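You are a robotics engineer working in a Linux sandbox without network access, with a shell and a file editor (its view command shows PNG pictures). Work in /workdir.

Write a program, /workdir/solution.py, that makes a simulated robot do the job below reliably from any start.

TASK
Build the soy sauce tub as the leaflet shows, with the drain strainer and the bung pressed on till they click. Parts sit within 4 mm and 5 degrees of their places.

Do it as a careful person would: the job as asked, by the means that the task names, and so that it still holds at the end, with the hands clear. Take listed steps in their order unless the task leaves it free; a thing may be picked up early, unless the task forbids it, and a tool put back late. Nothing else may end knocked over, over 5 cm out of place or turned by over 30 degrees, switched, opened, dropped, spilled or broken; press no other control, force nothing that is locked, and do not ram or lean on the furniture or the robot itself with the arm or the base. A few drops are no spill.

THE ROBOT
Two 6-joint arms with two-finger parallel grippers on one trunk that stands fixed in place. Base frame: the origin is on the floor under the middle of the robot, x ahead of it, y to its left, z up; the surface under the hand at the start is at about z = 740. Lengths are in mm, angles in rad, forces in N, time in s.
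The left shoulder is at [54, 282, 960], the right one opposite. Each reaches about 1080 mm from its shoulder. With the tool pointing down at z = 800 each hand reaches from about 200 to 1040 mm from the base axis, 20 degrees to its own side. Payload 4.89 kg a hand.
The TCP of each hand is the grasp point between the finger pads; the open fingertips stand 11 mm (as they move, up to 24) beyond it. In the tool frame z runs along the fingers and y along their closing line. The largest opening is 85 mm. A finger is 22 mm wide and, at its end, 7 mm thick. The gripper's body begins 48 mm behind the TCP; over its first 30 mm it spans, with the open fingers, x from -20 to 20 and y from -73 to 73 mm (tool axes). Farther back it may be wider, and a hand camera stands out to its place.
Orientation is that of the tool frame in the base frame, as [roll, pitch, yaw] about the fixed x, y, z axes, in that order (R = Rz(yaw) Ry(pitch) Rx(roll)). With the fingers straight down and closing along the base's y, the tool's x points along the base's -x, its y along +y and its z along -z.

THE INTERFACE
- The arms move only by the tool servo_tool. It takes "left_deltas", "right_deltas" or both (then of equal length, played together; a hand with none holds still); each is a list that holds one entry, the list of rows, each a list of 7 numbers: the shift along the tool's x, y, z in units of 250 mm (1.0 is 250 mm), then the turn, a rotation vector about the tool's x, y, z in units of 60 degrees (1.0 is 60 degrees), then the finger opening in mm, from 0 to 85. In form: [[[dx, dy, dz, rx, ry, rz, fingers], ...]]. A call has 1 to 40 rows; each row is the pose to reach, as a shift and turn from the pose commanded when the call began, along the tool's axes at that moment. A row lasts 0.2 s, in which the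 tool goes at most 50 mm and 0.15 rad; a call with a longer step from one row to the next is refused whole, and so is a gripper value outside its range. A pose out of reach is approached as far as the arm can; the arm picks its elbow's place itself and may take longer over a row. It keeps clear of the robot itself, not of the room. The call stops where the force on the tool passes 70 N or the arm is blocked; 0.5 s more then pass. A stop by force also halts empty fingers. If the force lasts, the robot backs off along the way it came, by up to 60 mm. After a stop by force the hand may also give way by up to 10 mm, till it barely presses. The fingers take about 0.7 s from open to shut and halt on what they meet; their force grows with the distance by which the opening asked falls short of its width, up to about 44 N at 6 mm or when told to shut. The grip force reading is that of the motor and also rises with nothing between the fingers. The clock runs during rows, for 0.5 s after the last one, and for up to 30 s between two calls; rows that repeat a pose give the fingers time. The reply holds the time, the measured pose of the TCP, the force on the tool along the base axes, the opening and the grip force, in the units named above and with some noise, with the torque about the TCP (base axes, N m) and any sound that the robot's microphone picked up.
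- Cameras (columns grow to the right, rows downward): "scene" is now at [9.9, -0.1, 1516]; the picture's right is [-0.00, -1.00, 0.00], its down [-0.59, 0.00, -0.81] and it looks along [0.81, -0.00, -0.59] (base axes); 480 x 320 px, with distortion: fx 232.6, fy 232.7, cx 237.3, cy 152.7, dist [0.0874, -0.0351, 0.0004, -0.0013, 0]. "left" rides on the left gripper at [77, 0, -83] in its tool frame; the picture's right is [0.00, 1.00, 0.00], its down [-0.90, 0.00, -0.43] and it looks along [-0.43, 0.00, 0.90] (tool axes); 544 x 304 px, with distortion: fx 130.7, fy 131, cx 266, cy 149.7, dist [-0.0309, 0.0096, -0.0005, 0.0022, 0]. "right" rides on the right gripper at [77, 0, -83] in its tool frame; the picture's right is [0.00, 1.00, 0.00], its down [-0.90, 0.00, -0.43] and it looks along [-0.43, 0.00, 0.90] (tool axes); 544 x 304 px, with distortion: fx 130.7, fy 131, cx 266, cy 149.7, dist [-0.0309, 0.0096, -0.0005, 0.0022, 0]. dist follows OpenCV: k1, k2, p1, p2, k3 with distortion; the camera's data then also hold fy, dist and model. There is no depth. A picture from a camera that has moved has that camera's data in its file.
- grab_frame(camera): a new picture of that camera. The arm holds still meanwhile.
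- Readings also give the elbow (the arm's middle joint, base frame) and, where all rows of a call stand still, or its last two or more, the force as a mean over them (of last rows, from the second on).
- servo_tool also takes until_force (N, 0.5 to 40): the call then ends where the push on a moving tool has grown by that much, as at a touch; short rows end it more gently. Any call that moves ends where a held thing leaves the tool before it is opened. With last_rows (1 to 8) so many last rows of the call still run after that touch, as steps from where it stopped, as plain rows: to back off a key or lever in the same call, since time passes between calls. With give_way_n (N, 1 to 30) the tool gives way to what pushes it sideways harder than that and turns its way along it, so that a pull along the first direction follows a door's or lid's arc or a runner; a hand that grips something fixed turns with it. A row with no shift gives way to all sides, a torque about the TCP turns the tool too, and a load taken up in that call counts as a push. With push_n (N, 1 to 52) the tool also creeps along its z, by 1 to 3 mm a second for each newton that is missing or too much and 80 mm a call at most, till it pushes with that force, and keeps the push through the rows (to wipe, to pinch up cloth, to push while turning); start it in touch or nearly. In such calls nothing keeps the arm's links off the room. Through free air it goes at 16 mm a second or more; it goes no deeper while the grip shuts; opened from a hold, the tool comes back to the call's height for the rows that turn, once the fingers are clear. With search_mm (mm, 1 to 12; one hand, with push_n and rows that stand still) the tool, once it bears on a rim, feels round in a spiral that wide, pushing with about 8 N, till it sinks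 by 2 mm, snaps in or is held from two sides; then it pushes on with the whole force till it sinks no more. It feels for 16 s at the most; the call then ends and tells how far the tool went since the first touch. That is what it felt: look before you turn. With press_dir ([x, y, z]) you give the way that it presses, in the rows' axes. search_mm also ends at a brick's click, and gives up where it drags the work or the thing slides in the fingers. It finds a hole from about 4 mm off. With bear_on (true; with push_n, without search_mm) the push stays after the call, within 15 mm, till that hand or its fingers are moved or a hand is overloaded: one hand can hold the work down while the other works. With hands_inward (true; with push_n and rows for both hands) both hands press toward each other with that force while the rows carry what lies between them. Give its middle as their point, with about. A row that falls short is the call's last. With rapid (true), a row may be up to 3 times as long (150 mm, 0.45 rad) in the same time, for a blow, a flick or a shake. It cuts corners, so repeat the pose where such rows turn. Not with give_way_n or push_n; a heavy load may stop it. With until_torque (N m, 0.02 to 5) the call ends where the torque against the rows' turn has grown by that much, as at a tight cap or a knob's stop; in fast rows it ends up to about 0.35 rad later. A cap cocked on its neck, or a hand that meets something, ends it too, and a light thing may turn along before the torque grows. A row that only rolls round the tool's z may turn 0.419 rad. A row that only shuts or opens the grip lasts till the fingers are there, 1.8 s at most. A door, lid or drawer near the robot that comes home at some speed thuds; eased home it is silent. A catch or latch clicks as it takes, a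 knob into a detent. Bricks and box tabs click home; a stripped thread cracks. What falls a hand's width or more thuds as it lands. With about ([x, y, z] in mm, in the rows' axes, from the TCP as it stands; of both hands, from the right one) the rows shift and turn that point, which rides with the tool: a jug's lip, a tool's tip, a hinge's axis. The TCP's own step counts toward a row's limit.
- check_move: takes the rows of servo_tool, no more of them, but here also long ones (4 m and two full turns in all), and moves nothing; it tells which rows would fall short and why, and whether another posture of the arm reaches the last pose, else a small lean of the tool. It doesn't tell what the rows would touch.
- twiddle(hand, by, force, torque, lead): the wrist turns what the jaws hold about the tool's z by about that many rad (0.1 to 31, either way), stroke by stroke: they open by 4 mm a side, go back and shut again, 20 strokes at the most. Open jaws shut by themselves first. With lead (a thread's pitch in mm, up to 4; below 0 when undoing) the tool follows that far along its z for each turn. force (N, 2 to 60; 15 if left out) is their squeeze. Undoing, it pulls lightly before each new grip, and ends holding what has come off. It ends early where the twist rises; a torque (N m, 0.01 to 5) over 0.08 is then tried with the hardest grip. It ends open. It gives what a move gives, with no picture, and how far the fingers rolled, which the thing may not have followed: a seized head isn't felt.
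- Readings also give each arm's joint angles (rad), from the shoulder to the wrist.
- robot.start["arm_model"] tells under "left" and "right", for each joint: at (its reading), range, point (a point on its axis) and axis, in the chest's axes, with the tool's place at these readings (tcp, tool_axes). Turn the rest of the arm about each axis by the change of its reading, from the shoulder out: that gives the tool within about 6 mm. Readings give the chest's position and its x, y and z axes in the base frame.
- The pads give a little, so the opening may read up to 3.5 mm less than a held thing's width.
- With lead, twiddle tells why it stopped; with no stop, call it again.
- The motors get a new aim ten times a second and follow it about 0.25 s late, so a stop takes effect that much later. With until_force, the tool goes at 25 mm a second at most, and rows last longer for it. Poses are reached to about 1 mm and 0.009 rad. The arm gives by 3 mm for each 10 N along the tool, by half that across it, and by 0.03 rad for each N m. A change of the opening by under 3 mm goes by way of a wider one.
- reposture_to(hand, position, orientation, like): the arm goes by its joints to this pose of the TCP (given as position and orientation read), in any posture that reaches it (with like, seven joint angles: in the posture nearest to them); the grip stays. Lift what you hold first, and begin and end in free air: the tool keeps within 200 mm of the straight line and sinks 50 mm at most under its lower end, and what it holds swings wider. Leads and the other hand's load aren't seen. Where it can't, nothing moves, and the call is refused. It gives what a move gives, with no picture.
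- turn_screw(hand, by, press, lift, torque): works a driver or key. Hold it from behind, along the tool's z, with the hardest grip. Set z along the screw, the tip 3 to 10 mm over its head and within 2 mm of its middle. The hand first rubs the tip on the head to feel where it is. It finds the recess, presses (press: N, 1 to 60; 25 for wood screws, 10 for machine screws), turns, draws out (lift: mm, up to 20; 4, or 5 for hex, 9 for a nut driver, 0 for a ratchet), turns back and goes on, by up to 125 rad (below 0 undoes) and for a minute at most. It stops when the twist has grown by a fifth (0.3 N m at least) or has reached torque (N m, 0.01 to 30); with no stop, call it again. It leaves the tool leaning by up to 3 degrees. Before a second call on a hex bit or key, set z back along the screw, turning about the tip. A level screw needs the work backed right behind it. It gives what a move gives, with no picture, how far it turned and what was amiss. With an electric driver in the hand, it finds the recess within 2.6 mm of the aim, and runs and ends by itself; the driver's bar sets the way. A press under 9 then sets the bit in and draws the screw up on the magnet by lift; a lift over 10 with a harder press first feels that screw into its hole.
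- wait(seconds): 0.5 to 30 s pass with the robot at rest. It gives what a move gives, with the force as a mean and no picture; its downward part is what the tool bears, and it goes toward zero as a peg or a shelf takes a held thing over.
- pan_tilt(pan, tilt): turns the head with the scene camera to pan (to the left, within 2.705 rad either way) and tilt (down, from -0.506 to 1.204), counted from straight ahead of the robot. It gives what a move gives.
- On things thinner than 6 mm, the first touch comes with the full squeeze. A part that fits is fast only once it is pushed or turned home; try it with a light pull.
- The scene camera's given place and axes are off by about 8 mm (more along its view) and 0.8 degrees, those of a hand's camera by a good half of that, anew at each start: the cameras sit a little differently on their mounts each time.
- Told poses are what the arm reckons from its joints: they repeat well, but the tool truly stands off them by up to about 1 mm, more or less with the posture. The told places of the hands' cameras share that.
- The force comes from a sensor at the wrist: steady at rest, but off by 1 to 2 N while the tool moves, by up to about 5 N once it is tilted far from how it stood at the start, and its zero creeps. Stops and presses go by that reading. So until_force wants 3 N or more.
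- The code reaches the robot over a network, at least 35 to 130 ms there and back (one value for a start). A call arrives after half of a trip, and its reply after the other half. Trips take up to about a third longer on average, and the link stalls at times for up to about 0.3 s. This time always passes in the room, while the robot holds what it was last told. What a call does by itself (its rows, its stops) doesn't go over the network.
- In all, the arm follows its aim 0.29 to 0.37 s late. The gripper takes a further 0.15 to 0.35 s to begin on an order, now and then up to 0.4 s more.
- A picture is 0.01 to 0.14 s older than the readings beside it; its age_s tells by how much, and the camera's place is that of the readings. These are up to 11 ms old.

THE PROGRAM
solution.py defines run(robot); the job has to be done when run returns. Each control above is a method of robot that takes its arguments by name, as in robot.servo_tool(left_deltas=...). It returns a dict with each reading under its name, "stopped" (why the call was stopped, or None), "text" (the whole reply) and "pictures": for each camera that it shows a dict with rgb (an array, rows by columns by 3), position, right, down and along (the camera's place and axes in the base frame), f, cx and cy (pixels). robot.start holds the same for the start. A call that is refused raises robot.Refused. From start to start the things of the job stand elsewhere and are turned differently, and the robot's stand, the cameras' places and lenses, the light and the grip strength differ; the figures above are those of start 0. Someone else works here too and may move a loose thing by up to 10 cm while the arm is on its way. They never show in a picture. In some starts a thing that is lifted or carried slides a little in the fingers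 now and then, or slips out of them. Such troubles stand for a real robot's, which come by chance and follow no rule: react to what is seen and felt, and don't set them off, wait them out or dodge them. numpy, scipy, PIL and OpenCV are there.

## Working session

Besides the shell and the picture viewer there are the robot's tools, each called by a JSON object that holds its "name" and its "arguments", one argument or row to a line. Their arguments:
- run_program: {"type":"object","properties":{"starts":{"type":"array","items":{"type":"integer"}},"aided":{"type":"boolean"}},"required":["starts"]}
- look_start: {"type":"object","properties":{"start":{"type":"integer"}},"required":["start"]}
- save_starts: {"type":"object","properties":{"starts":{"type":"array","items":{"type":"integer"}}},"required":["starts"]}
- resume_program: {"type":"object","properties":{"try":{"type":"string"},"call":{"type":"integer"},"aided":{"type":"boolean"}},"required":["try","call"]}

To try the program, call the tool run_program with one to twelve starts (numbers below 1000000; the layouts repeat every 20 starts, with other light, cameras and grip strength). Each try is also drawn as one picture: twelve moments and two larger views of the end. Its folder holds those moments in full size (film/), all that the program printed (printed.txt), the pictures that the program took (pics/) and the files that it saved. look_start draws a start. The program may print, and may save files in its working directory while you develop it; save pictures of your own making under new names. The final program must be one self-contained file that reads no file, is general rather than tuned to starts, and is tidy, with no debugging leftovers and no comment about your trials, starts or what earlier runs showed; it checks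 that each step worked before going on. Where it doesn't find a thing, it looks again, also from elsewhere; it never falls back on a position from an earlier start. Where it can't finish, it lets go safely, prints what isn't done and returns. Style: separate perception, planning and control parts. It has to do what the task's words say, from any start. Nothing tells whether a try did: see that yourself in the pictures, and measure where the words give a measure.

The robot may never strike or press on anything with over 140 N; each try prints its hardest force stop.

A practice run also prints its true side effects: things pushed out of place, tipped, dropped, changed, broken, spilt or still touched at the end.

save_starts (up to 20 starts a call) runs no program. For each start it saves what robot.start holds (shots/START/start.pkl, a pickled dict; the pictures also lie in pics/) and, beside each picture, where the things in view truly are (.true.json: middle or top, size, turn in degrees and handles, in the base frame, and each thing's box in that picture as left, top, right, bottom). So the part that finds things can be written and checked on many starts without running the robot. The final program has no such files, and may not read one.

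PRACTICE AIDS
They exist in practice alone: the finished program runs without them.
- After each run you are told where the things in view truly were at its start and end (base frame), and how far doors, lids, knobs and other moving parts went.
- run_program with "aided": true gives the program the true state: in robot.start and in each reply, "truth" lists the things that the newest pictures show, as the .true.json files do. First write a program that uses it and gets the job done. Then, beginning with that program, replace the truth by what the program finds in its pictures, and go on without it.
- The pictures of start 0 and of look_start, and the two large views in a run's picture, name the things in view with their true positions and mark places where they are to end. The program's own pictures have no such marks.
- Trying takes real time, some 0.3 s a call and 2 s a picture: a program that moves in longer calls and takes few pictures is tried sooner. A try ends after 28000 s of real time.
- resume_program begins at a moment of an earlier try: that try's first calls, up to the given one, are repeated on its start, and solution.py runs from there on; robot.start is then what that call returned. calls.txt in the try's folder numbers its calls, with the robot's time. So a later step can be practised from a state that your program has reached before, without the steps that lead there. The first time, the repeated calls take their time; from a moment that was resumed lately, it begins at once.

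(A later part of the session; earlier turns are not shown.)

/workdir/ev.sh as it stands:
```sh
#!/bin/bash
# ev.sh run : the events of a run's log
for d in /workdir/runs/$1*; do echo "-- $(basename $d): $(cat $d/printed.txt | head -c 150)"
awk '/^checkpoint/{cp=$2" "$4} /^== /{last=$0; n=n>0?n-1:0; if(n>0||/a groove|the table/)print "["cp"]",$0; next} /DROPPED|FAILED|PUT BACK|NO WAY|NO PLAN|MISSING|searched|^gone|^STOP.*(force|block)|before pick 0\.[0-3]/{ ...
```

{"name": "run_program", "arguments": {
  "starts": [41,42,43,44,46,47,48,49],
  "aided": true
}}

```text
start 41: the program ran to its end; ended at 2030 s after 966 calls; force stops 0; side effects: none; picture: runs/037_start41/film.png
truly, at the start (base frame, mm): tub bottom middle [809.0, -21.0, 780.0], turned -92.0 degrees; stave middle [820.0, 355.0, 812.0], turned -90.0 degrees; stave middle [820.0, 307.0, 812.0], turned -90.0 degrees; stave middle [820.0, 259.0, 812.0], turned -90.0 degrees; stave middle [820.0, 211.0, 812.0], turned -90.0 degrees; stave middle [820.0, 163.0, 812.0], turned -90.0 degrees; stave middle [820.0, 115.0, 812.0], turned -90.0 degrees; stave middle [915.0, 355.0, 812.0], turned -90.0 degrees; stave middle [915.0, 307.0, 812.0], turned -90.0 degrees; stave middle [915.0, 259.0, 812.0], turned -90.0 degrees; stave middle [915.0, 211.0, 812.0], turned -90.0 degrees; stave middle [915.0, 163.0, 812.0], turned -90.0 degrees; stave middle [915.0, 115.0, 812.0], turned -90.0 degrees; broad hoop middle [871.0, -263.0, 763.0], turned -90.0 degrees; narrow hoop middle [701.0, -263.0, 758.0], turned -90.0 degrees; drip dish middle [738.0, 135.0, 757.0], turned -90.0 degrees
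truly, at the end (base frame, mm): tub bottom middle [809.0, -21.0, 780.0], turned -92.0 degrees; stave middle [911.0, -24.0, 860.0], turned -92.0 degrees; stave middle [779.0, -21.0, 860.0], turned 88.0 degrees; stave middle [810.0, -78.0, 860.0], turned 148.0 degrees; stave middle [876.0, -80.0, 860.0], turned -151.0 degrees; stave middle [901.0, -57.0, 860.0], turned -121.0 degrees; stave middle [787.0, -54.0, 860.0], turned 118.0 degrees; stave middle [814.0, 35.0, 860.0], turned 29.0 degrees; stave middle [847.0, 43.0, 860.0], turned -1.0 degrees; stave middle [789.0, 12.0, 860.0], turned 58.0 degrees; stave middle [903.0, 9.0, 860.0], turned -62.0 degrees; stave middle [879.0, 34.0, 860.0], turned -31.0 degrees; broad hoop middle [846.0, -23.0, 825.0], turned -61.0 degrees; narrow hoop middle [844.0, -22.0, 902.0], turned -76.0 degrees; drip dish middle [720.0, -19.0, 763.0], turned -91.0 degrees; wooden tap middle [752.0, -19.0, 783.0], turned 87.0 degrees
The spigot slipped out of the hand; looking again.
The spigot is laid down for a better grip; looking again.
The spigot is laid down for a better grip; looking again.
The stave slipped out of the hand; looking again.
The stave couldn't be picked up; looking again.
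The stave slipped out of the hand; looking again.
The lid slipped out of the hand; looking again.
The lid lay too tight for a grip and is drawn aside; looking again.
The lid lay too tight for a grip and is drawn aside; looking again.
The lid lay too tight for a grip and is drawn aside; looking again.
The lid lay too tight for a grip and is drawn aside; looking again.
The lid lay too tight for a grip and is drawn aside; looking again.
The lid lay too tight for a grip and is drawn aside; looking again.
The lid lay too tight for a grip and is drawn aside; looking again.
The lid lay too tight for a grip and is drawn aside; looking again.
The lid lay too tight for a grip and is drawn aside; looking again.
The lid lay too tight for a grip and is drawn aside; looking again.
The lid lay too tight for a grip and is drawn aside; looking again.
Stopped: too much went wrong. Not done: lid, bung.

start 42: the program ran to its end; ended at 1583 s after 760 calls; force stops 0; side effects: pressed on table with the arm or base; picture: runs/037_start42/film.png
truly, at the start (base frame, mm): tub bottom middle [824.0, -30.0, 780.0], turned -95.0 degrees; stave middle [820.0, 355.0, 812.0], turned -90.0 degrees; stave middle [820.0, 307.0, 812.0], turned -90.0 degrees; stave middle [820.0, 259.0, 812.0], turned -90.0 degrees; stave middle [820.0, 211.0, 812.0], turned -90.0 degrees; stave middle [820.0, 163.0, 812.0], turned -90.0 degrees; stave middle [820.0, 115.0, 812.0], turned -90.0 degrees; stave middle [915.0, 355.0, 812.0], turned -90.0 degrees; stave middle [915.0, 307.0, 812.0], turned -90.0 degrees; stave middle [915.0, 259.0, 812.0], turned -90.0 degrees; stave middle [915.0, 211.0, 812.0], turned -90.0 degrees; stave middle [915.0, 163.0, 812.0], turned -90.0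 degrees; stave middle [915.0, 115.0, 812.0], turned -90.0 degrees; broad hoop middle [871.0, -263.0, 763.0], turned -90.0 degrees; narrow hoop middle [701.0, -263.0, 758.0], turned -90.0 degrees; drip dish middle [738.0, 135.0, 757.0], turned -90.0 degrees
truly, at the end (base frame, mm): tub bottom middle [824.0, -33.0, 780.0], turned -94.0 degrees; stave middle [823.0, -90.0, 860.0], turned 147.0 degrees; stave middle [801.0, -63.0, 860.0], turned 116.0 degrees; stave middle [806.0, 2.0, 860.0], turned 57.0 degrees; stave middle [831.0, 24.0, 860.0], turned 27.0 degrees; stave middle [897.0, 19.0, 860.0], turned -34.0 degrees; stave middle [794.0, -30.0, 860.0], turned 86.0 degrees; stave middle [919.0, -7.0, 860.0], turned -64.0 degrees; stave middle [865.0, 31.0, 860.0], turned -4.0 degrees; broad hoop middle [860.0, -35.0, 825.0], turned -38.0 degrees; narrow hoop middle [860.0, -36.0, 902.0], turned -77.0 degrees; drip dish middle [735.0, -26.0, 763.0], turned -94.0 degrees; wooden tap middle [767.0, -29.0, 783.0], turned -93.0 degrees; tap key middle [756.0, -29.0, 793.0], turned -94.0 degrees; tub lid middle [862.0, -36.0, 932.0], turned -89.0 degrees; bung middle [862.0, -37.0, 934.0], turned -62.0 degrees
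The stave slipped out of the hand; looking again.
The stave isn't seen where it was; looking again.
The stave couldn't be picked up; looking again.
The stave slipped out of the hand; looking again.
The stave is laid down for a better grip; looking again.
The stave lay too tight for a grip and is drawn aside; looking again.
The stave lay too tight for a grip and is drawn aside; looking again.
The broad hoop slipped out of the hand; looking again.
The bung slipped out of the hand; looking again.
The bung isn't seen where it was; looking again.
The bung is laid down for a better grip; looking again.
The bung didn't go in and is put back; looking again.
The bung didn't go in and is put back; looking again.
The tub is built.

start 43: the program ran to its end; ended at 1287 s after 668 calls; force stops 0; side effects: none; picture: runs/037_start43/film.png
truly, at the start (base frame, mm): tub bottom middle [805.0, -55.0, 780.0], turned -99.0 degrees; stave middle [820.0, 355.0, 812.0], turned -90.0 degrees; stave middle [820.0, 307.0, 812.0], turned -90.0 degrees; stave middle [820.0, 259.0, 812.0], turned -90.0 degrees; stave middle [820.0, 211.0, 812.0], turned -90.0 degrees; stave middle [820.0, 163.0, 812.0], turned -90.0 degrees; stave middle [820.0, 115.0, 812.0], turned -90.0 degrees; stave middle [915.0, 355.0, 812.0], turned -90.0 degrees; stave middle [915.0, 307.0, 812.0], turned -90.0 degrees; stave middle [915.0, 259.0, 812.0], turned -90.0 degrees; stave middle [915.0, 211.0, 812.0], turned -90.0 degrees; stave middle [915.0, 163.0, 812.0], turned -90.0 degrees; stave middle [915.0, 115.0, 812.0], turned -90.0 degrees; broad hoop middle [871.0, -263.0, 763.0], turned -90.0 degrees; narrow hoop middle [701.0, -263.0, 758.0], turned -90.0 degrees; drip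 dish middle [738.0, 135.0, 757.0], turned -90.0 degrees
truly, at the end (base frame, mm): tub bottom middle [805.0, -55.0, 780.0], turned -99.0 degrees; stave middle [800.0, -112.0, 860.0], turned 141.0 degrees; stave middle [780.0, -85.0, 860.0], turned 111.0 degrees; stave middle [776.0, -50.0, 860.0], turned 81.0 degrees; stave middle [790.0, -20.0, 860.0], turned 51.0 degrees; stave middle [818.0, 0.0, 860.0], turned 21.0 degrees; broad hoop middle [843.0, -61.0, 825.0], turned -70.0 degrees; narrow hoop middle [841.0, -60.0, 902.0], turned -85.0 degrees; drip dish middle [717.0, -41.0, 763.0], turned -99.0 degrees; wooden tap middle [748.0, -47.0, 783.0], turned -97.0 degrees; tap key middle [736.0, -46.0, 793.0], turned -90.0 degrees; tub lid middle [842.0, -63.0, 932.0], turned 81.0 degrees; bung middle [842.0, -63.0, 933.0], turned 177.0 degrees; hoop board middle [788.0, -325.0, 754.0], turned -90.0 degrees
The spigot key slipped out of the hand; looking again.
The stave slipped out of the hand; looking again.
The stave is laid down for a better grip; looking again.
The stave slipped out of the hand; looking again.
The stave is laid down for a better grip; looking again.
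The stave slipped out of the hand; looking again.
The stave is laid down for a better grip; looking again.
The lid isn't seen where it was; looking again.
The bung slipped out of the hand; looking again.
The bung is laid down for a better grip; looking again.
The spigot key seems to have left its place; looking again.
The tub is built.

start 44: the program ran to its end; ended at 1252 s after 629 calls; force stops 0; side effects: none; picture: runs/037_start44/film.png
truly, at the start (base frame, mm): tub bottom middle [832.0, -32.0, 780.0], turned -92.0 degrees; stave middle [820.0, 355.0, 812.0], turned -90.0 degrees; stave middle [820.0, 307.0, 812.0], turned -90.0 degrees; stave middle [820.0, 259.0, 812.0], turned -90.0 degrees; stave middle [820.0, 211.0, 812.0], turned -90.0 degrees; stave middle [820.0, 163.0, 812.0], turned -90.0 degrees; stave middle [820.0, 115.0, 812.0], turned -90.0 degrees; stave middle [915.0, 355.0, 812.0], turned -90.0 degrees; stave middle [915.0, 307.0, 812.0], turned -90.0 degrees; stave middle [915.0, 259.0, 812.0], turned -90.0 degrees; stave middle [915.0, 211.0, 812.0], turned -90.0 degrees; stave middle [915.0, 163.0, 812.0], turned -90.0 degrees; stave middle [915.0, 115.0, 812.0], turned -90.0 degrees; broad hoop middle [867.0, -256.0, 763.0], turned -90.0 degrees; narrow hoop middle [697.0, -257.0, 758.0], turned -90.0 degrees; drip dish middle [738.0, 135.0, 757.0], turned -90.0 degrees
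truly, at the end (base frame, mm): tub bottom middle [832.0, -32.0, 780.0], turned -92.0 degrees; stave middle [834.0, -89.0, 860.0], turned 148.0 degrees; stave middle [810.0, -64.0, 860.0], turned 118.0 degrees; stave middle [813.0, 2.0, 860.0], turned 58.0 degrees; stave middle [803.0, -31.0, 860.0], turned 88.0 degrees; stave middle [837.0, 25.0, 860.0], turned 28.0 degrees; stave middle [870.0, 33.0, 860.0], turned -2.0 degrees; broad hoop middle [868.0, -32.0, 825.0], turned -32.0 degrees; narrow hoop middle [868.0, -33.0, 902.0], turned -76.0 degrees; drip dish middle [743.0, -28.0, 763.0], turned -91.0 degrees; wooden tap middle [774.0, -29.0, 783.0], turned -93.0 degrees; tap key middle [763.0, -29.0, 793.0], turned -92.0 degrees; tub lid middle [869.0, -36.0, 932.0], turned 87.0 degrees; bung middle [869.0, -36.0, 933.0], turned -94.0 degrees; hoop board middle [785.0, -318.0, 754.0], turned -90.0 degrees
The drain strainer slipped out of the hand; looking again.
The spigot key isn't seen where it was; looking again.
The stave slipped out of the hand; looking again.
The stave couldn't be picked up; looking again.
The stave is laid down for a better grip; looking again.
The stave slipped out of the hand; looking again.
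The stave is laid down for a better grip; looking again.
The lid isn't seen where it was; looking again.
The spigot key seems to have left its place; looking again.
The tub is built.

start 46: the program ran to its end; ended at 1953 s after 887 calls; force stops 0; side effects: tub stave7 on the floor; picture: runs/037_start46/film.png
truly, at the start (base frame, mm): tub bottom middle [827.0, -51.0, 780.0], turned -82.0 degrees; stave middle [820.0, 355.0, 812.0], turned -90.0 degrees; stave middle [820.0, 307.0, 812.0], turned -90.0 degrees; stave middle [820.0, 259.0, 812.0], turned -90.0 degrees; stave middle [820.0, 211.0, 812.0], turned -90.0 degrees; stave middle [820.0, 163.0, 812.0], turned -90.0 degrees; stave middle [820.0, 115.0, 812.0], turned -90.0 degrees; stave middle [915.0, 355.0, 812.0], turned -90.0 degrees; stave middle [915.0, 307.0, 812.0], turned -90.0 degrees; stave middle [915.0, 259.0, 812.0], turned -90.0 degrees; stave middle [915.0, 211.0, 812.0], turned -90.0 degrees; stave middle [915.0, 163.0, 812.0], turned -90.0 degrees; stave middle [915.0, 115.0, 812.0], turned -90.0 degrees; broad hoop middle [872.0, -262.0, 763.0], turned -91.0 degrees; narrow hoop middle [702.0, -260.0, 758.0], turned -91.0 degrees; drip dish middle [738.0, 135.0, 757.0], turned -90.0 degrees
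truly, at the end (base frame, mm): tub bottom middle [826.0, -51.0, 780.0], turned -82.0 degrees; stave middle [927.0, -38.0, 860.0], turned -82.0 degrees; stave middle [837.0, -107.0, 860.0], turned 158.0 degrees; stave middle [870.0, -111.0, 860.0], turned -172.0 degrees; stave middle [901.0, -98.0, 860.0], turned -141.0 degrees; stave middle [922.0, -71.0, 860.0], turned -112.0 degrees; stave middle [988.0, -139.0, 748.0], turned 3.0 degrees; stave middle [801.0, -21.0, 860.0], turned 68.0 degrees; stave middle [822.0, 6.0, 860.0], turned 38.0 degrees; stave middle [887.0, 14.0, 860.0], turned -22.0 degrees; stave middle [914.0, -6.0, 860.0], turned -52.0 degrees; stave middle [853.0, 19.0, 860.0], turned 8.0 degrees; broad hoop middle [872.0, -262.0, 763.0], turned -91.0 degrees; narrow hoop middle [702.0, -260.0, 758.0], turned -91.0 degrees; drip dish middle [738.0, -63.0, 763.0], turned -99.0 degrees; wooden tap middle [769.0, -58.0, 783.0], turned 98.0 degrees
The drain strainer slipped out of the hand; looking again.
The drain strainer isn't seen where it was; looking again.
The spigot slipped out of the hand; looking again.
The spigot is laid down for a better grip; looking again.
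The spigot is laid down for a better grip; looking again.
The stave slipped out of the hand; looking again.
The stave isn't seen where it was; looking again.
The stave slipped out of the hand; looking again.
The stave is laid down for a better grip; looking again.
The stave lay too tight for a grip and is drawn aside; looking again.
The stave couldn't be picked up; looking again.
The stave lay too tight for a grip and is drawn aside; looking again.
Stopped: the stave is nowhere to be seen. Not done: stave 11, stave 12, broad hoop, narrow hoop, lid, bung.

start 47: the program ran to its end; ended at 1929 s after 873 calls; force stops 0; side effects: none; picture: runs/037_start47/film.png
truly, at the start (base frame, mm): tub bottom middle [838.0, -63.0, 780.0], turned -96.0 degrees; stave middle [820.0, 355.0, 812.0], turned -90.0 degrees; stave middle [820.0, 307.0, 812.0], turned -90.0 degrees; stave middle [820.0, 259.0, 812.0], turned -90.0 degrees; stave middle [820.0, 211.0, 812.0], turned -90.0 degrees; stave middle [820.0, 163.0, 812.0], turned -90.0 degrees; stave middle [820.0, 115.0, 812.0], turned -90.0 degrees; stave middle [915.0, 355.0, 812.0], turned -90.0 degrees; stave middle [915.0, 307.0, 812.0], turned -90.0 degrees; stave middle [915.0, 259.0, 812.0], turned -90.0 degrees; stave middle [915.0, 211.0, 812.0], turned -90.0 degrees; stave middle [915.0, 163.0, 812.0], turned -90.0 degrees; stave middle [915.0, 115.0, 812.0], turned -90.0 degrees; broad hoop middle [871.0, -263.0, 763.0], turned -90.0 degrees; narrow hoop middle [701.0, -263.0, 758.0], turned -90.0 degrees; drip dish middle [738.0, 135.0, 757.0], turned -90.0 degrees
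truly, at the end (base frame, mm): tub bottom middle [838.0, -63.0, 780.0], turned -96.0 degrees; stave middle [835.0, -120.0, 860.0], turned 144.0 degrees; stave middle [867.0, -132.0, 860.0], turned 174.0 degrees; stave middle [900.0, -127.0, 860.0], turned -155.0 degrees; stave middle [927.0, -106.0, 860.0], turned -125.0 degrees; stave middle [904.0, 60.0, 748.0], turned -78.0 degrees; stave middle [940.0, -74.0, 860.0], turned -97.0 degrees; stave middle [821.0, -28.0, 860.0], turned 54.0 degrees; stave middle [814.0, -93.0, 860.0], turned 114.0 degrees; stave middle [934.0, -41.0, 860.0], turned -66.0 degrees; stave middle [913.0, -14.0, 860.0], turned -36.0 degrees; stave middle [881.0, -1.0, 860.0], turned -6.0 degrees; stave middle [848.0, -7.0, 860.0], turned 24.0 degrees; broad hoop middle [871.0, -263.0, 763.0], turned -90.0 degrees; narrow hoop middle [714.0, -297.0, 758.0], turned -91.0 degrees; drip dish middle [752.0, -54.0, 763.0], turned -87.0 degrees
The drip dish slipped out of the hand; looking again.
The spigot slipped out of the hand; looking again.
The stave slipped out of the hand; looking again.
The stave slipped out of the hand; looking again.
The hand can't get over the stave; looking again.
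The stave lay too tight for a grip and is drawn aside; looking again.
The stave lay too tight for a grip and is drawn aside; looking again.
The stave lay too tight for a grip and is drawn aside; looking again.
The stave lay too tight for a grip and is drawn aside; looking again.
The stave lay too tight for a grip and is drawn aside; looking again.
The stave lay too tight for a grip and is drawn aside; looking again.
The stave lay too tight for a grip and is drawn aside; looking again.
The stave lay too tight for a grip and is drawn aside; looking again.
The stave lay too tight for a grip and is drawn aside; looking again.
The stave lay too tight for a grip and is drawn aside; looking again.
The stave lay too tight for a grip and is drawn aside; looking again.
The stave lay too tight for a grip and is drawn aside; looking again.
Stopped: too much went wrong. Not done: stave 12, broad hoop, narrow hoop, lid, bung.

start 48: the program ran to its end; ended at 1392 s after 689 calls; force stops 0; side effects: none; picture: runs/037_start48/film.png
truly, at the start (base frame, mm): tub bottom middle [825.0, -35.0, 780.0], turned -94.0 degrees; stave middle [817.0, 350.0, 812.0], turned -88.0 degrees; stave middle [818.0, 302.0, 812.0], turned -88.0 degrees; stave middle [820.0, 254.0, 812.0], turned -88.0 degrees; stave middle [821.0, 206.0, 812.0], turned -88.0 degrees; stave middle [822.0, 158.0, 812.0], turned -88.0 degrees; stave middle [824.0, 110.0, 812.0], turned -88.0 degrees; stave middle [912.0, 353.0, 812.0], turned -88.0 degrees; stave middle [913.0, 305.0, 812.0], turned -88.0 degrees; stave middle [915.0, 257.0, 812.0], turned -88.0 degrees; stave middle [916.0, 209.0, 812.0], turned -88.0 degrees; stave middle [917.0, 161.0, 812.0], turned -88.0 degrees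; stave middle [919.0, 113.0, 812.0], turned -88.0 degrees; broad hoop middle [871.0, -263.0, 763.0], turned -90.0 degrees; narrow hoop middle [701.0, -263.0, 758.0], turned -90.0 degrees; drip dish middle [741.0, 128.0, 757.0], turned -88.0 degrees
truly, at the end (base frame, mm): tub bottom middle [827.0, -34.0, 780.0], turned -94.0 degrees; stave middle [826.0, -91.0, 860.0], turned 146.0 degrees; stave middle [804.0, -65.0, 860.0], turned 117.0 degrees; stave middle [797.0, -32.0, 860.0], turned 88.0 degrees; stave middle [809.0, 0.0, 860.0], turned 56.0 degrees; stave middle [834.0, 23.0, 860.0], turned 26.0 degrees; broad hoop middle [862.0, -35.0, 825.0], turned -32.0 degrees; narrow hoop middle [863.0, -37.0, 902.0], turned 18.0 degrees; drip dish middle [738.0, -28.0, 763.0], turned -93.0 degrees; wooden tap middle [771.0, -31.0, 783.0], turned -93.0 degrees; tap key middle [759.0, -30.0, 793.0], turned -96.0 degrees; tub lid middle [863.0, -36.0, 931.0], turned -94.0 degrees; bung middle [863.0, -36.0, 933.0], turned -38.0 degrees; hoop board middle [788.0, -325.0, 754.0], turned -90.0 degrees
The spigot slipped out of the hand; looking again.
The stave slipped out of the hand; looking again.
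The stave slipped out of the hand; looking again.
The stave is laid down for a better grip; looking again.
The narrow hoop slipped out of the hand; looking again.
The narrow hoop slipped out of the hand; looking again.
The bung slipped out of the hand; looking again.
The bung slipped out of the hand; looking again.
The tub is built.

start 49: the program ran to its end; ended at 1017 s after 480 calls; force stops 0; side effects: none; picture: runs/037_start49/film.png
truly, at the start (base frame, mm): tub bottom middle [836.0, -68.0, 780.0], turned -89.0 degrees; stave middle [820.0, 355.0, 812.0], turned -90.0 degrees; stave middle [820.0, 307.0, 812.0], turned -90.0 degrees; stave middle [820.0, 259.0, 812.0], turned -90.0 degrees; stave middle [820.0, 211.0, 812.0], turned -90.0 degrees; stave middle [820.0, 163.0, 812.0], turned -90.0 degrees; stave middle [820.0, 115.0, 812.0], turned -90.0 degrees; stave middle [915.0, 355.0, 812.0], turned -90.0 degrees; stave middle [915.0, 307.0, 812.0], turned -90.0 degrees; stave middle [915.0, 259.0, 812.0], turned -90.0 degrees; stave middle [915.0, 211.0, 812.0], turned -90.0 degrees; stave middle [915.0, 163.0, 812.0], turned -90.0 degrees; stave middle [915.0, 115.0, 812.0], turned -90.0 degrees; broad hoop middle [871.0, -263.0, 763.0], turned -90.0 degrees; narrow hoop middle [701.0, -263.0, 758.0], turned -90.0 degrees; drip dish middle [738.0, 135.0, 757.0], turned -90.0 degrees
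truly, at the end (base frame, mm): tub bottom middle [835.0, -69.0, 780.0], turned -89.0 degrees; stave middle [840.0, -126.0, 860.0], turned 151.0 degrees; stave middle [815.0, -102.0, 860.0], turned 121.0 degrees; stave middle [805.0, -70.0, 860.0], turned 91.0 degrees; stave middle [813.0, -37.0, 860.0], turned 62.0 degrees; stave middle [836.0, -12.0, 860.0], turned 32.0 degrees; broad hoop middle [872.0, -67.0, 825.0], turned -78.0 degrees; narrow hoop middle [872.0, -68.0, 902.0], turned -75.0 degrees; drip dish middle [746.0, -72.0, 763.0], turned -88.0 degrees; wooden tap middle [778.0, -71.0, 783.0], turned -88.0 degrees; tap key middle [767.0, -71.0, 793.0], turned -89.0 degrees; tub lid middle [871.0, -67.0, 932.0], turned -89.0 degrees; bung middle [871.0, -67.0, 933.0], turned -58.0 degrees; hoop board middle [788.0, -325.0, 754.0], turned -90.0 degrees
The stave slipped out of the hand; looking again.
The stave is laid down for a better grip; looking again.
The stave slipped out of the hand; looking again.
The broad hoop slipped out of the hand; looking again.
The narrow hoop slipped out of the hand; looking again.
The tub is built.
```

```bash
cd /workdir; ls; ./ev.sh 037 2>&1 | head -150
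```

```text
__pycache__
base.py
build.sh
cal2.py
dev.py
e1.py
e2.py
e3.py
e4.py
ed.py
ev.sh
fake.py
final.py
final_034.py.txt
fit0.py
geo.py
kin.py
lg.sh
m1.py
m2.py
m3.py
meas.py
model0.py
mont.py
pics
resc.py
runs
shots
sim.py
solution.py
src
src_018
src_019
src_021
src_025
src_026
src_027
src_033
src_034
src_036
start0
stats.py
t1.py
t10.py
t11.py
t12.py
t13.py
t14.py
t15.py
t16.py
t17.py
t18.py
t2.py
t3.py
t4.py
t5.py
t6.py
t7.py
t8.py
t9.py
v
x
-- 037_start41: The spigot slipped out of the hand; looking again.
The spigot is laid down for a better grip; looking again.
The spigot is laid down for a better grip
[2 58] == spigot right [787.3 -380.5] 0.00 22 96.70
 DROPPED [737.2 -83.9 847.8] 
 searched spigot 0.85 [686.8 -270.6 762.3] 89.81 -147.40 3
[3 84] == the table right [679.2 -275.5] 90.00 20 162.70
 searched spigot 0.74 [688.7 -556.2 779.3] 90.16 147.41 3
[4 113] == the table right [688.6 -556.2] 50.00 22 218.90
 searched spigot 0.92 [689.7 -555.2 750.9] 0.00 -44.75 3
[5 142] == spigot right [696.1 -561.6] 0.00 22 273.50
[10 217] == stave 4 left [818.2 307.4] 30.00 11 372.40
 DROPPED [815.5 257.5 914.5] 
 searched stave 0.83 [861.5 473. 747.] 91.17 117.66 3
[11 242] == a groove left [904.2 450.9] 40.00 36.80 477.10
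 STOP
 PICK FAILED [2.1 1.4 22.7] [-0.4 -0.7 0.2]
 searched stave 0.82 [861.4 472.8 747.1] 89.94 59.37 3
[12 265] == a groove left [904.2 451.] 60.00 36.80 526.70
[15 310] == stave 6 left [912.6 212.8] 30.00 11 617.60
 DROPPED [865.8 44.1 871.6] heard: thud | hardest press of base, trunk or arm so far: 78 N | stops so far: 1
 searched stave 0.83 [822.5 171. 771.1] 90.07 90.12 3
[16 335] == a groove right [870. 163.7] 60.00 34.60 634.20
[26 484] == lid left [698.9 295.4] 15.00 12 914.70
 DROPPED [845.8 -21.5 974.4] heard: thud | hardest press of base, trunk or arm so far: 78 N | stops so far: 1
 searched lid 0.61 [751.4 141.7 772.5] 172.76 103.97 3
 NO PLAN lid
 searched lid 0.63 [751.4 140.7 773.] 172.79 114.79 3
 NO PLAN lid
[27 512] == DRAG left [751.4 140.7 773.] [11.6 43.5 0.] 0.00
 searched lid 0.59 [764.9 179.2 773.4] 169.35 -112.44 3
 searched lid 0.70 [765.1 179.7 772.9] 170.66 77.67 3
 NO PLAN lid
 searched lid 0.64 [765.1 179.3 773.1] 170.66 79.54 3
 NO PLAN lid
[28 559] == DRAG left [765.1 179.3 773.1] [-2.1 7.7 0.] 0.00
 searched lid 0.65 [766.4 180.6 773.] 170.66 80.76 3
 NO PLAN lid
 searched lid 0.65 [766.5 180.6 773.] 170.66 80.45 3
 NO PLAN lid
[29 600] == DRAG left [766.5 180.6 773.] [-2.1 7.7 0.] 0.00
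 searched lid 0.65 [767.3 181.3 773.1] 170.66 81.32 3
 NO PLAN lid
 searched lid 0.66 [767.6 181.5 773.1] 170.66 81.45 3
 NO PLAN lid
[30 641] == DRAG left [767.6 181.5 773.1] [0. 8. 0.] 0.00
 searched lid 0.64 [770.7 181.9 773.1] 170.66 81.65 3
 NO PLAN lid
 searched lid 0.63 [770.8 182.1 773.1] 170.66 82.83 3
 NO PLAN lid
[31 681] == DRAG left [770.8 182.1 773.1] [-4. 6.9 0.] 0.00
 searched lid 0.68 [771.1 181.7 772.9] 170.66 82.18 3
 NO PLAN lid
 searched lid 0.62 [771. 181.4 773.1] 170.66 82.36 3
 NO PLAN lid
[32 722] == DRAG left [771. 181.4 773.1] [-4. 6.9 0.] 0.00
 searched lid 0.64 [771.2 181.6 773.2] 170.66 82.85 3
 NO PLAN lid
 searched lid 0.64 [771.1 181.6 773.1] 170.66 82.52 3
 NO PLAN lid
[33 763] == DRAG left [771.1 181.6 773.1] [-4. 6.9 0.] 0.00
 searched lid 0.64 [769.5 183.8 773.1] 170.66 81.37 3
 NO PLAN lid
 searched lid 0.64 [769.6 183.7 773.1] 170.66 81.57 3
 NO PLAN lid
[34 804] == DRAG left [769.6 183.7 773.1] [-1.3 4.8 0.] 0.00
 searched lid 0.65 [770.8 184.2 773.1] 170.66 82.47 3
 NO PLAN lid
 searched lid 0.65 [770.9 184.1 773.1] 170.66 81.85 3
 NO PLAN lid
[35 844] == DRAG left [770.9 184.1 773.1] [0. 5. 0.] 0.00
 searched lid 0.64 [772.4 184.8 773.1] 170.66 82.26 3
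 NO PLAN lid
 searched lid 0.63 [772.1 184.8 773.2] 170.66 82.40 3
 NO PLAN lid
[36 884] == DRAG left [772.1 184.8 773.2] [-1.3 4.8 0.] 0.00
 searched lid 0.65 [773.3 185.1 772.9] 170.66 80.83 3
 NO PLAN lid
 searched lid 0.63 [773.4 185.1 772.8] 170.66 81.93 3
 NO PLAN lid
[37 924] == DRAG left [773.4 185.1 772.8] [-1.3 4.8 0.] 0.00
 searched lid 0.66 [775. 184.8 773.1] 170.66 82.57 3
-- 037_start42: The stave slipped out of the hand; looking again.
The stave isn't seen where it was; looking again.
The stave couldn't be picked up; looking again.
Th
[9 164] == stave 6 left [912.5 212.] 30.00 11 339.90
 DROPPED [883.1 31.3 833.5] heard: thud
 searched stave 0.53 [959.6 100. 757.1] 90.82 168.80 3
 searched stave 0.63 [952.9 100.2 800.8] 8.95 11.45 3
[10 196] == the table left [957.8 97.4] 7.10 36 410.10
 before pick 0.34 117 [-3. -0.7 0.4 -1.2 1. -0.7]
 searched stave 0.53 [963.7 98.9 766.2] 81.07 -177.88 3
 searched stave 0.63 [952.6 100.2 801.] 8.95 11.15 3
[11 223] == the table left [957.5 97.4] 9.03 36 473.80
 PICK FAILED [0.7 -0.2 0.] [-0.8 0.6 -0.6]
 searched stave 0.48 [960.1 97.7 772.4] 73.20 -166.33 3
 searched stave 0.67 [968.7 97.8 758.2] 89.19 163.00 3
[12 254] == stave 6 left [912.5 260.1] 35.00 11 546.30
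[13 270] == stave 7 left [912.5 116.1] 40.00 11 580.30
 DROPPED [847.8 39.2 880.4] 
 searched stave 0.78 [922.8 45.7 772.1] 89.91 52.28 3
[14 295] == the table left [883.5 73.3] 135.16 12 632.00
 searched stave 0.87 [687.6 457.8 756.7] 89.93 99.22 3
[15 324] == stave 7 left [640.6 448.] 40.00 15.70 691.60
[20 402] == stave 11 left [818. 258.8] 10.00 11 828.30
 NO PLAN stave 12
 searched stave 0.62 [971. 100.4 757.2] 89.19 165.28 3
 NO PLAN stave 12
[20 402] == DRAG left [971. 100.4 757.2] [-103.9 60. 0.] 25.00
 searched stave 0.50 [972.2 100.2 756.8] 89.19 167.21 3
 searched stave 0.66 [972. 100. 750.9] 83.92 2.43 3
 NO PLAN stave 12
 searched stave 0.63 [972.2 99.6 750.4] 83.92 1.99 3
 NO PLAN stave 12
[21 449] == DRAG left [972.2 99.6 750.4] [-60. 103.9 0.] 25.00
 searched stave 0.85 [920.1 202.1 747.5] 89.28 157.18 3
[22 489] == a groove left [912.9 154.6] 60.00 34.60 1064.30
[24 518] == broad hoop right [869.7 -263.1] 0.00 3 1035.70
 DROPPED [860.3 -34.3 964.7] 
 searched broad hoop 0.70 [857.8 -35.4 825.2] 0.00 -4.66 3
[25 544] == narrow hoop right [700. -262.7] 0.00 3 1173.50
[27 571] == bung left [592. 228.3] 20.00 28 1228.00
 DROPPED [782.6 44.1 980.4] heard: thud
 searched bung 0.67 [845.4 77.8 744.6] 13.06 -144.11 3
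[28 596] == bung left [846.1 77.9] 20.00 28 1275.90
 before pick 0.39 76 [0.1 -0.4 0.1 -1.8 -0.4 0.8]
 searched bung 0.64 [842.9 78.1 755.3] 175.07 -77.49 3
[29 616] == the table left [842.7 78.2] 160.00 28 1317.00
 searched bung 0.71 [795.4 453. 753.9] 90.41 29.21 3
[30 646] == the table left [795.3 456.3] 70.00 28 1378.20
 STOP
 STOP
 STOP
 STOP
 STOP
 STOP
 STOP
 STOP
 STOP
 STOP
 STOP
 STOP
 PUT BACK
[31 694] == the table left [795.2 456.5] 70.00 28 1453.60
 STOP
 STOP
 STOP
 STOP
 STOP
```

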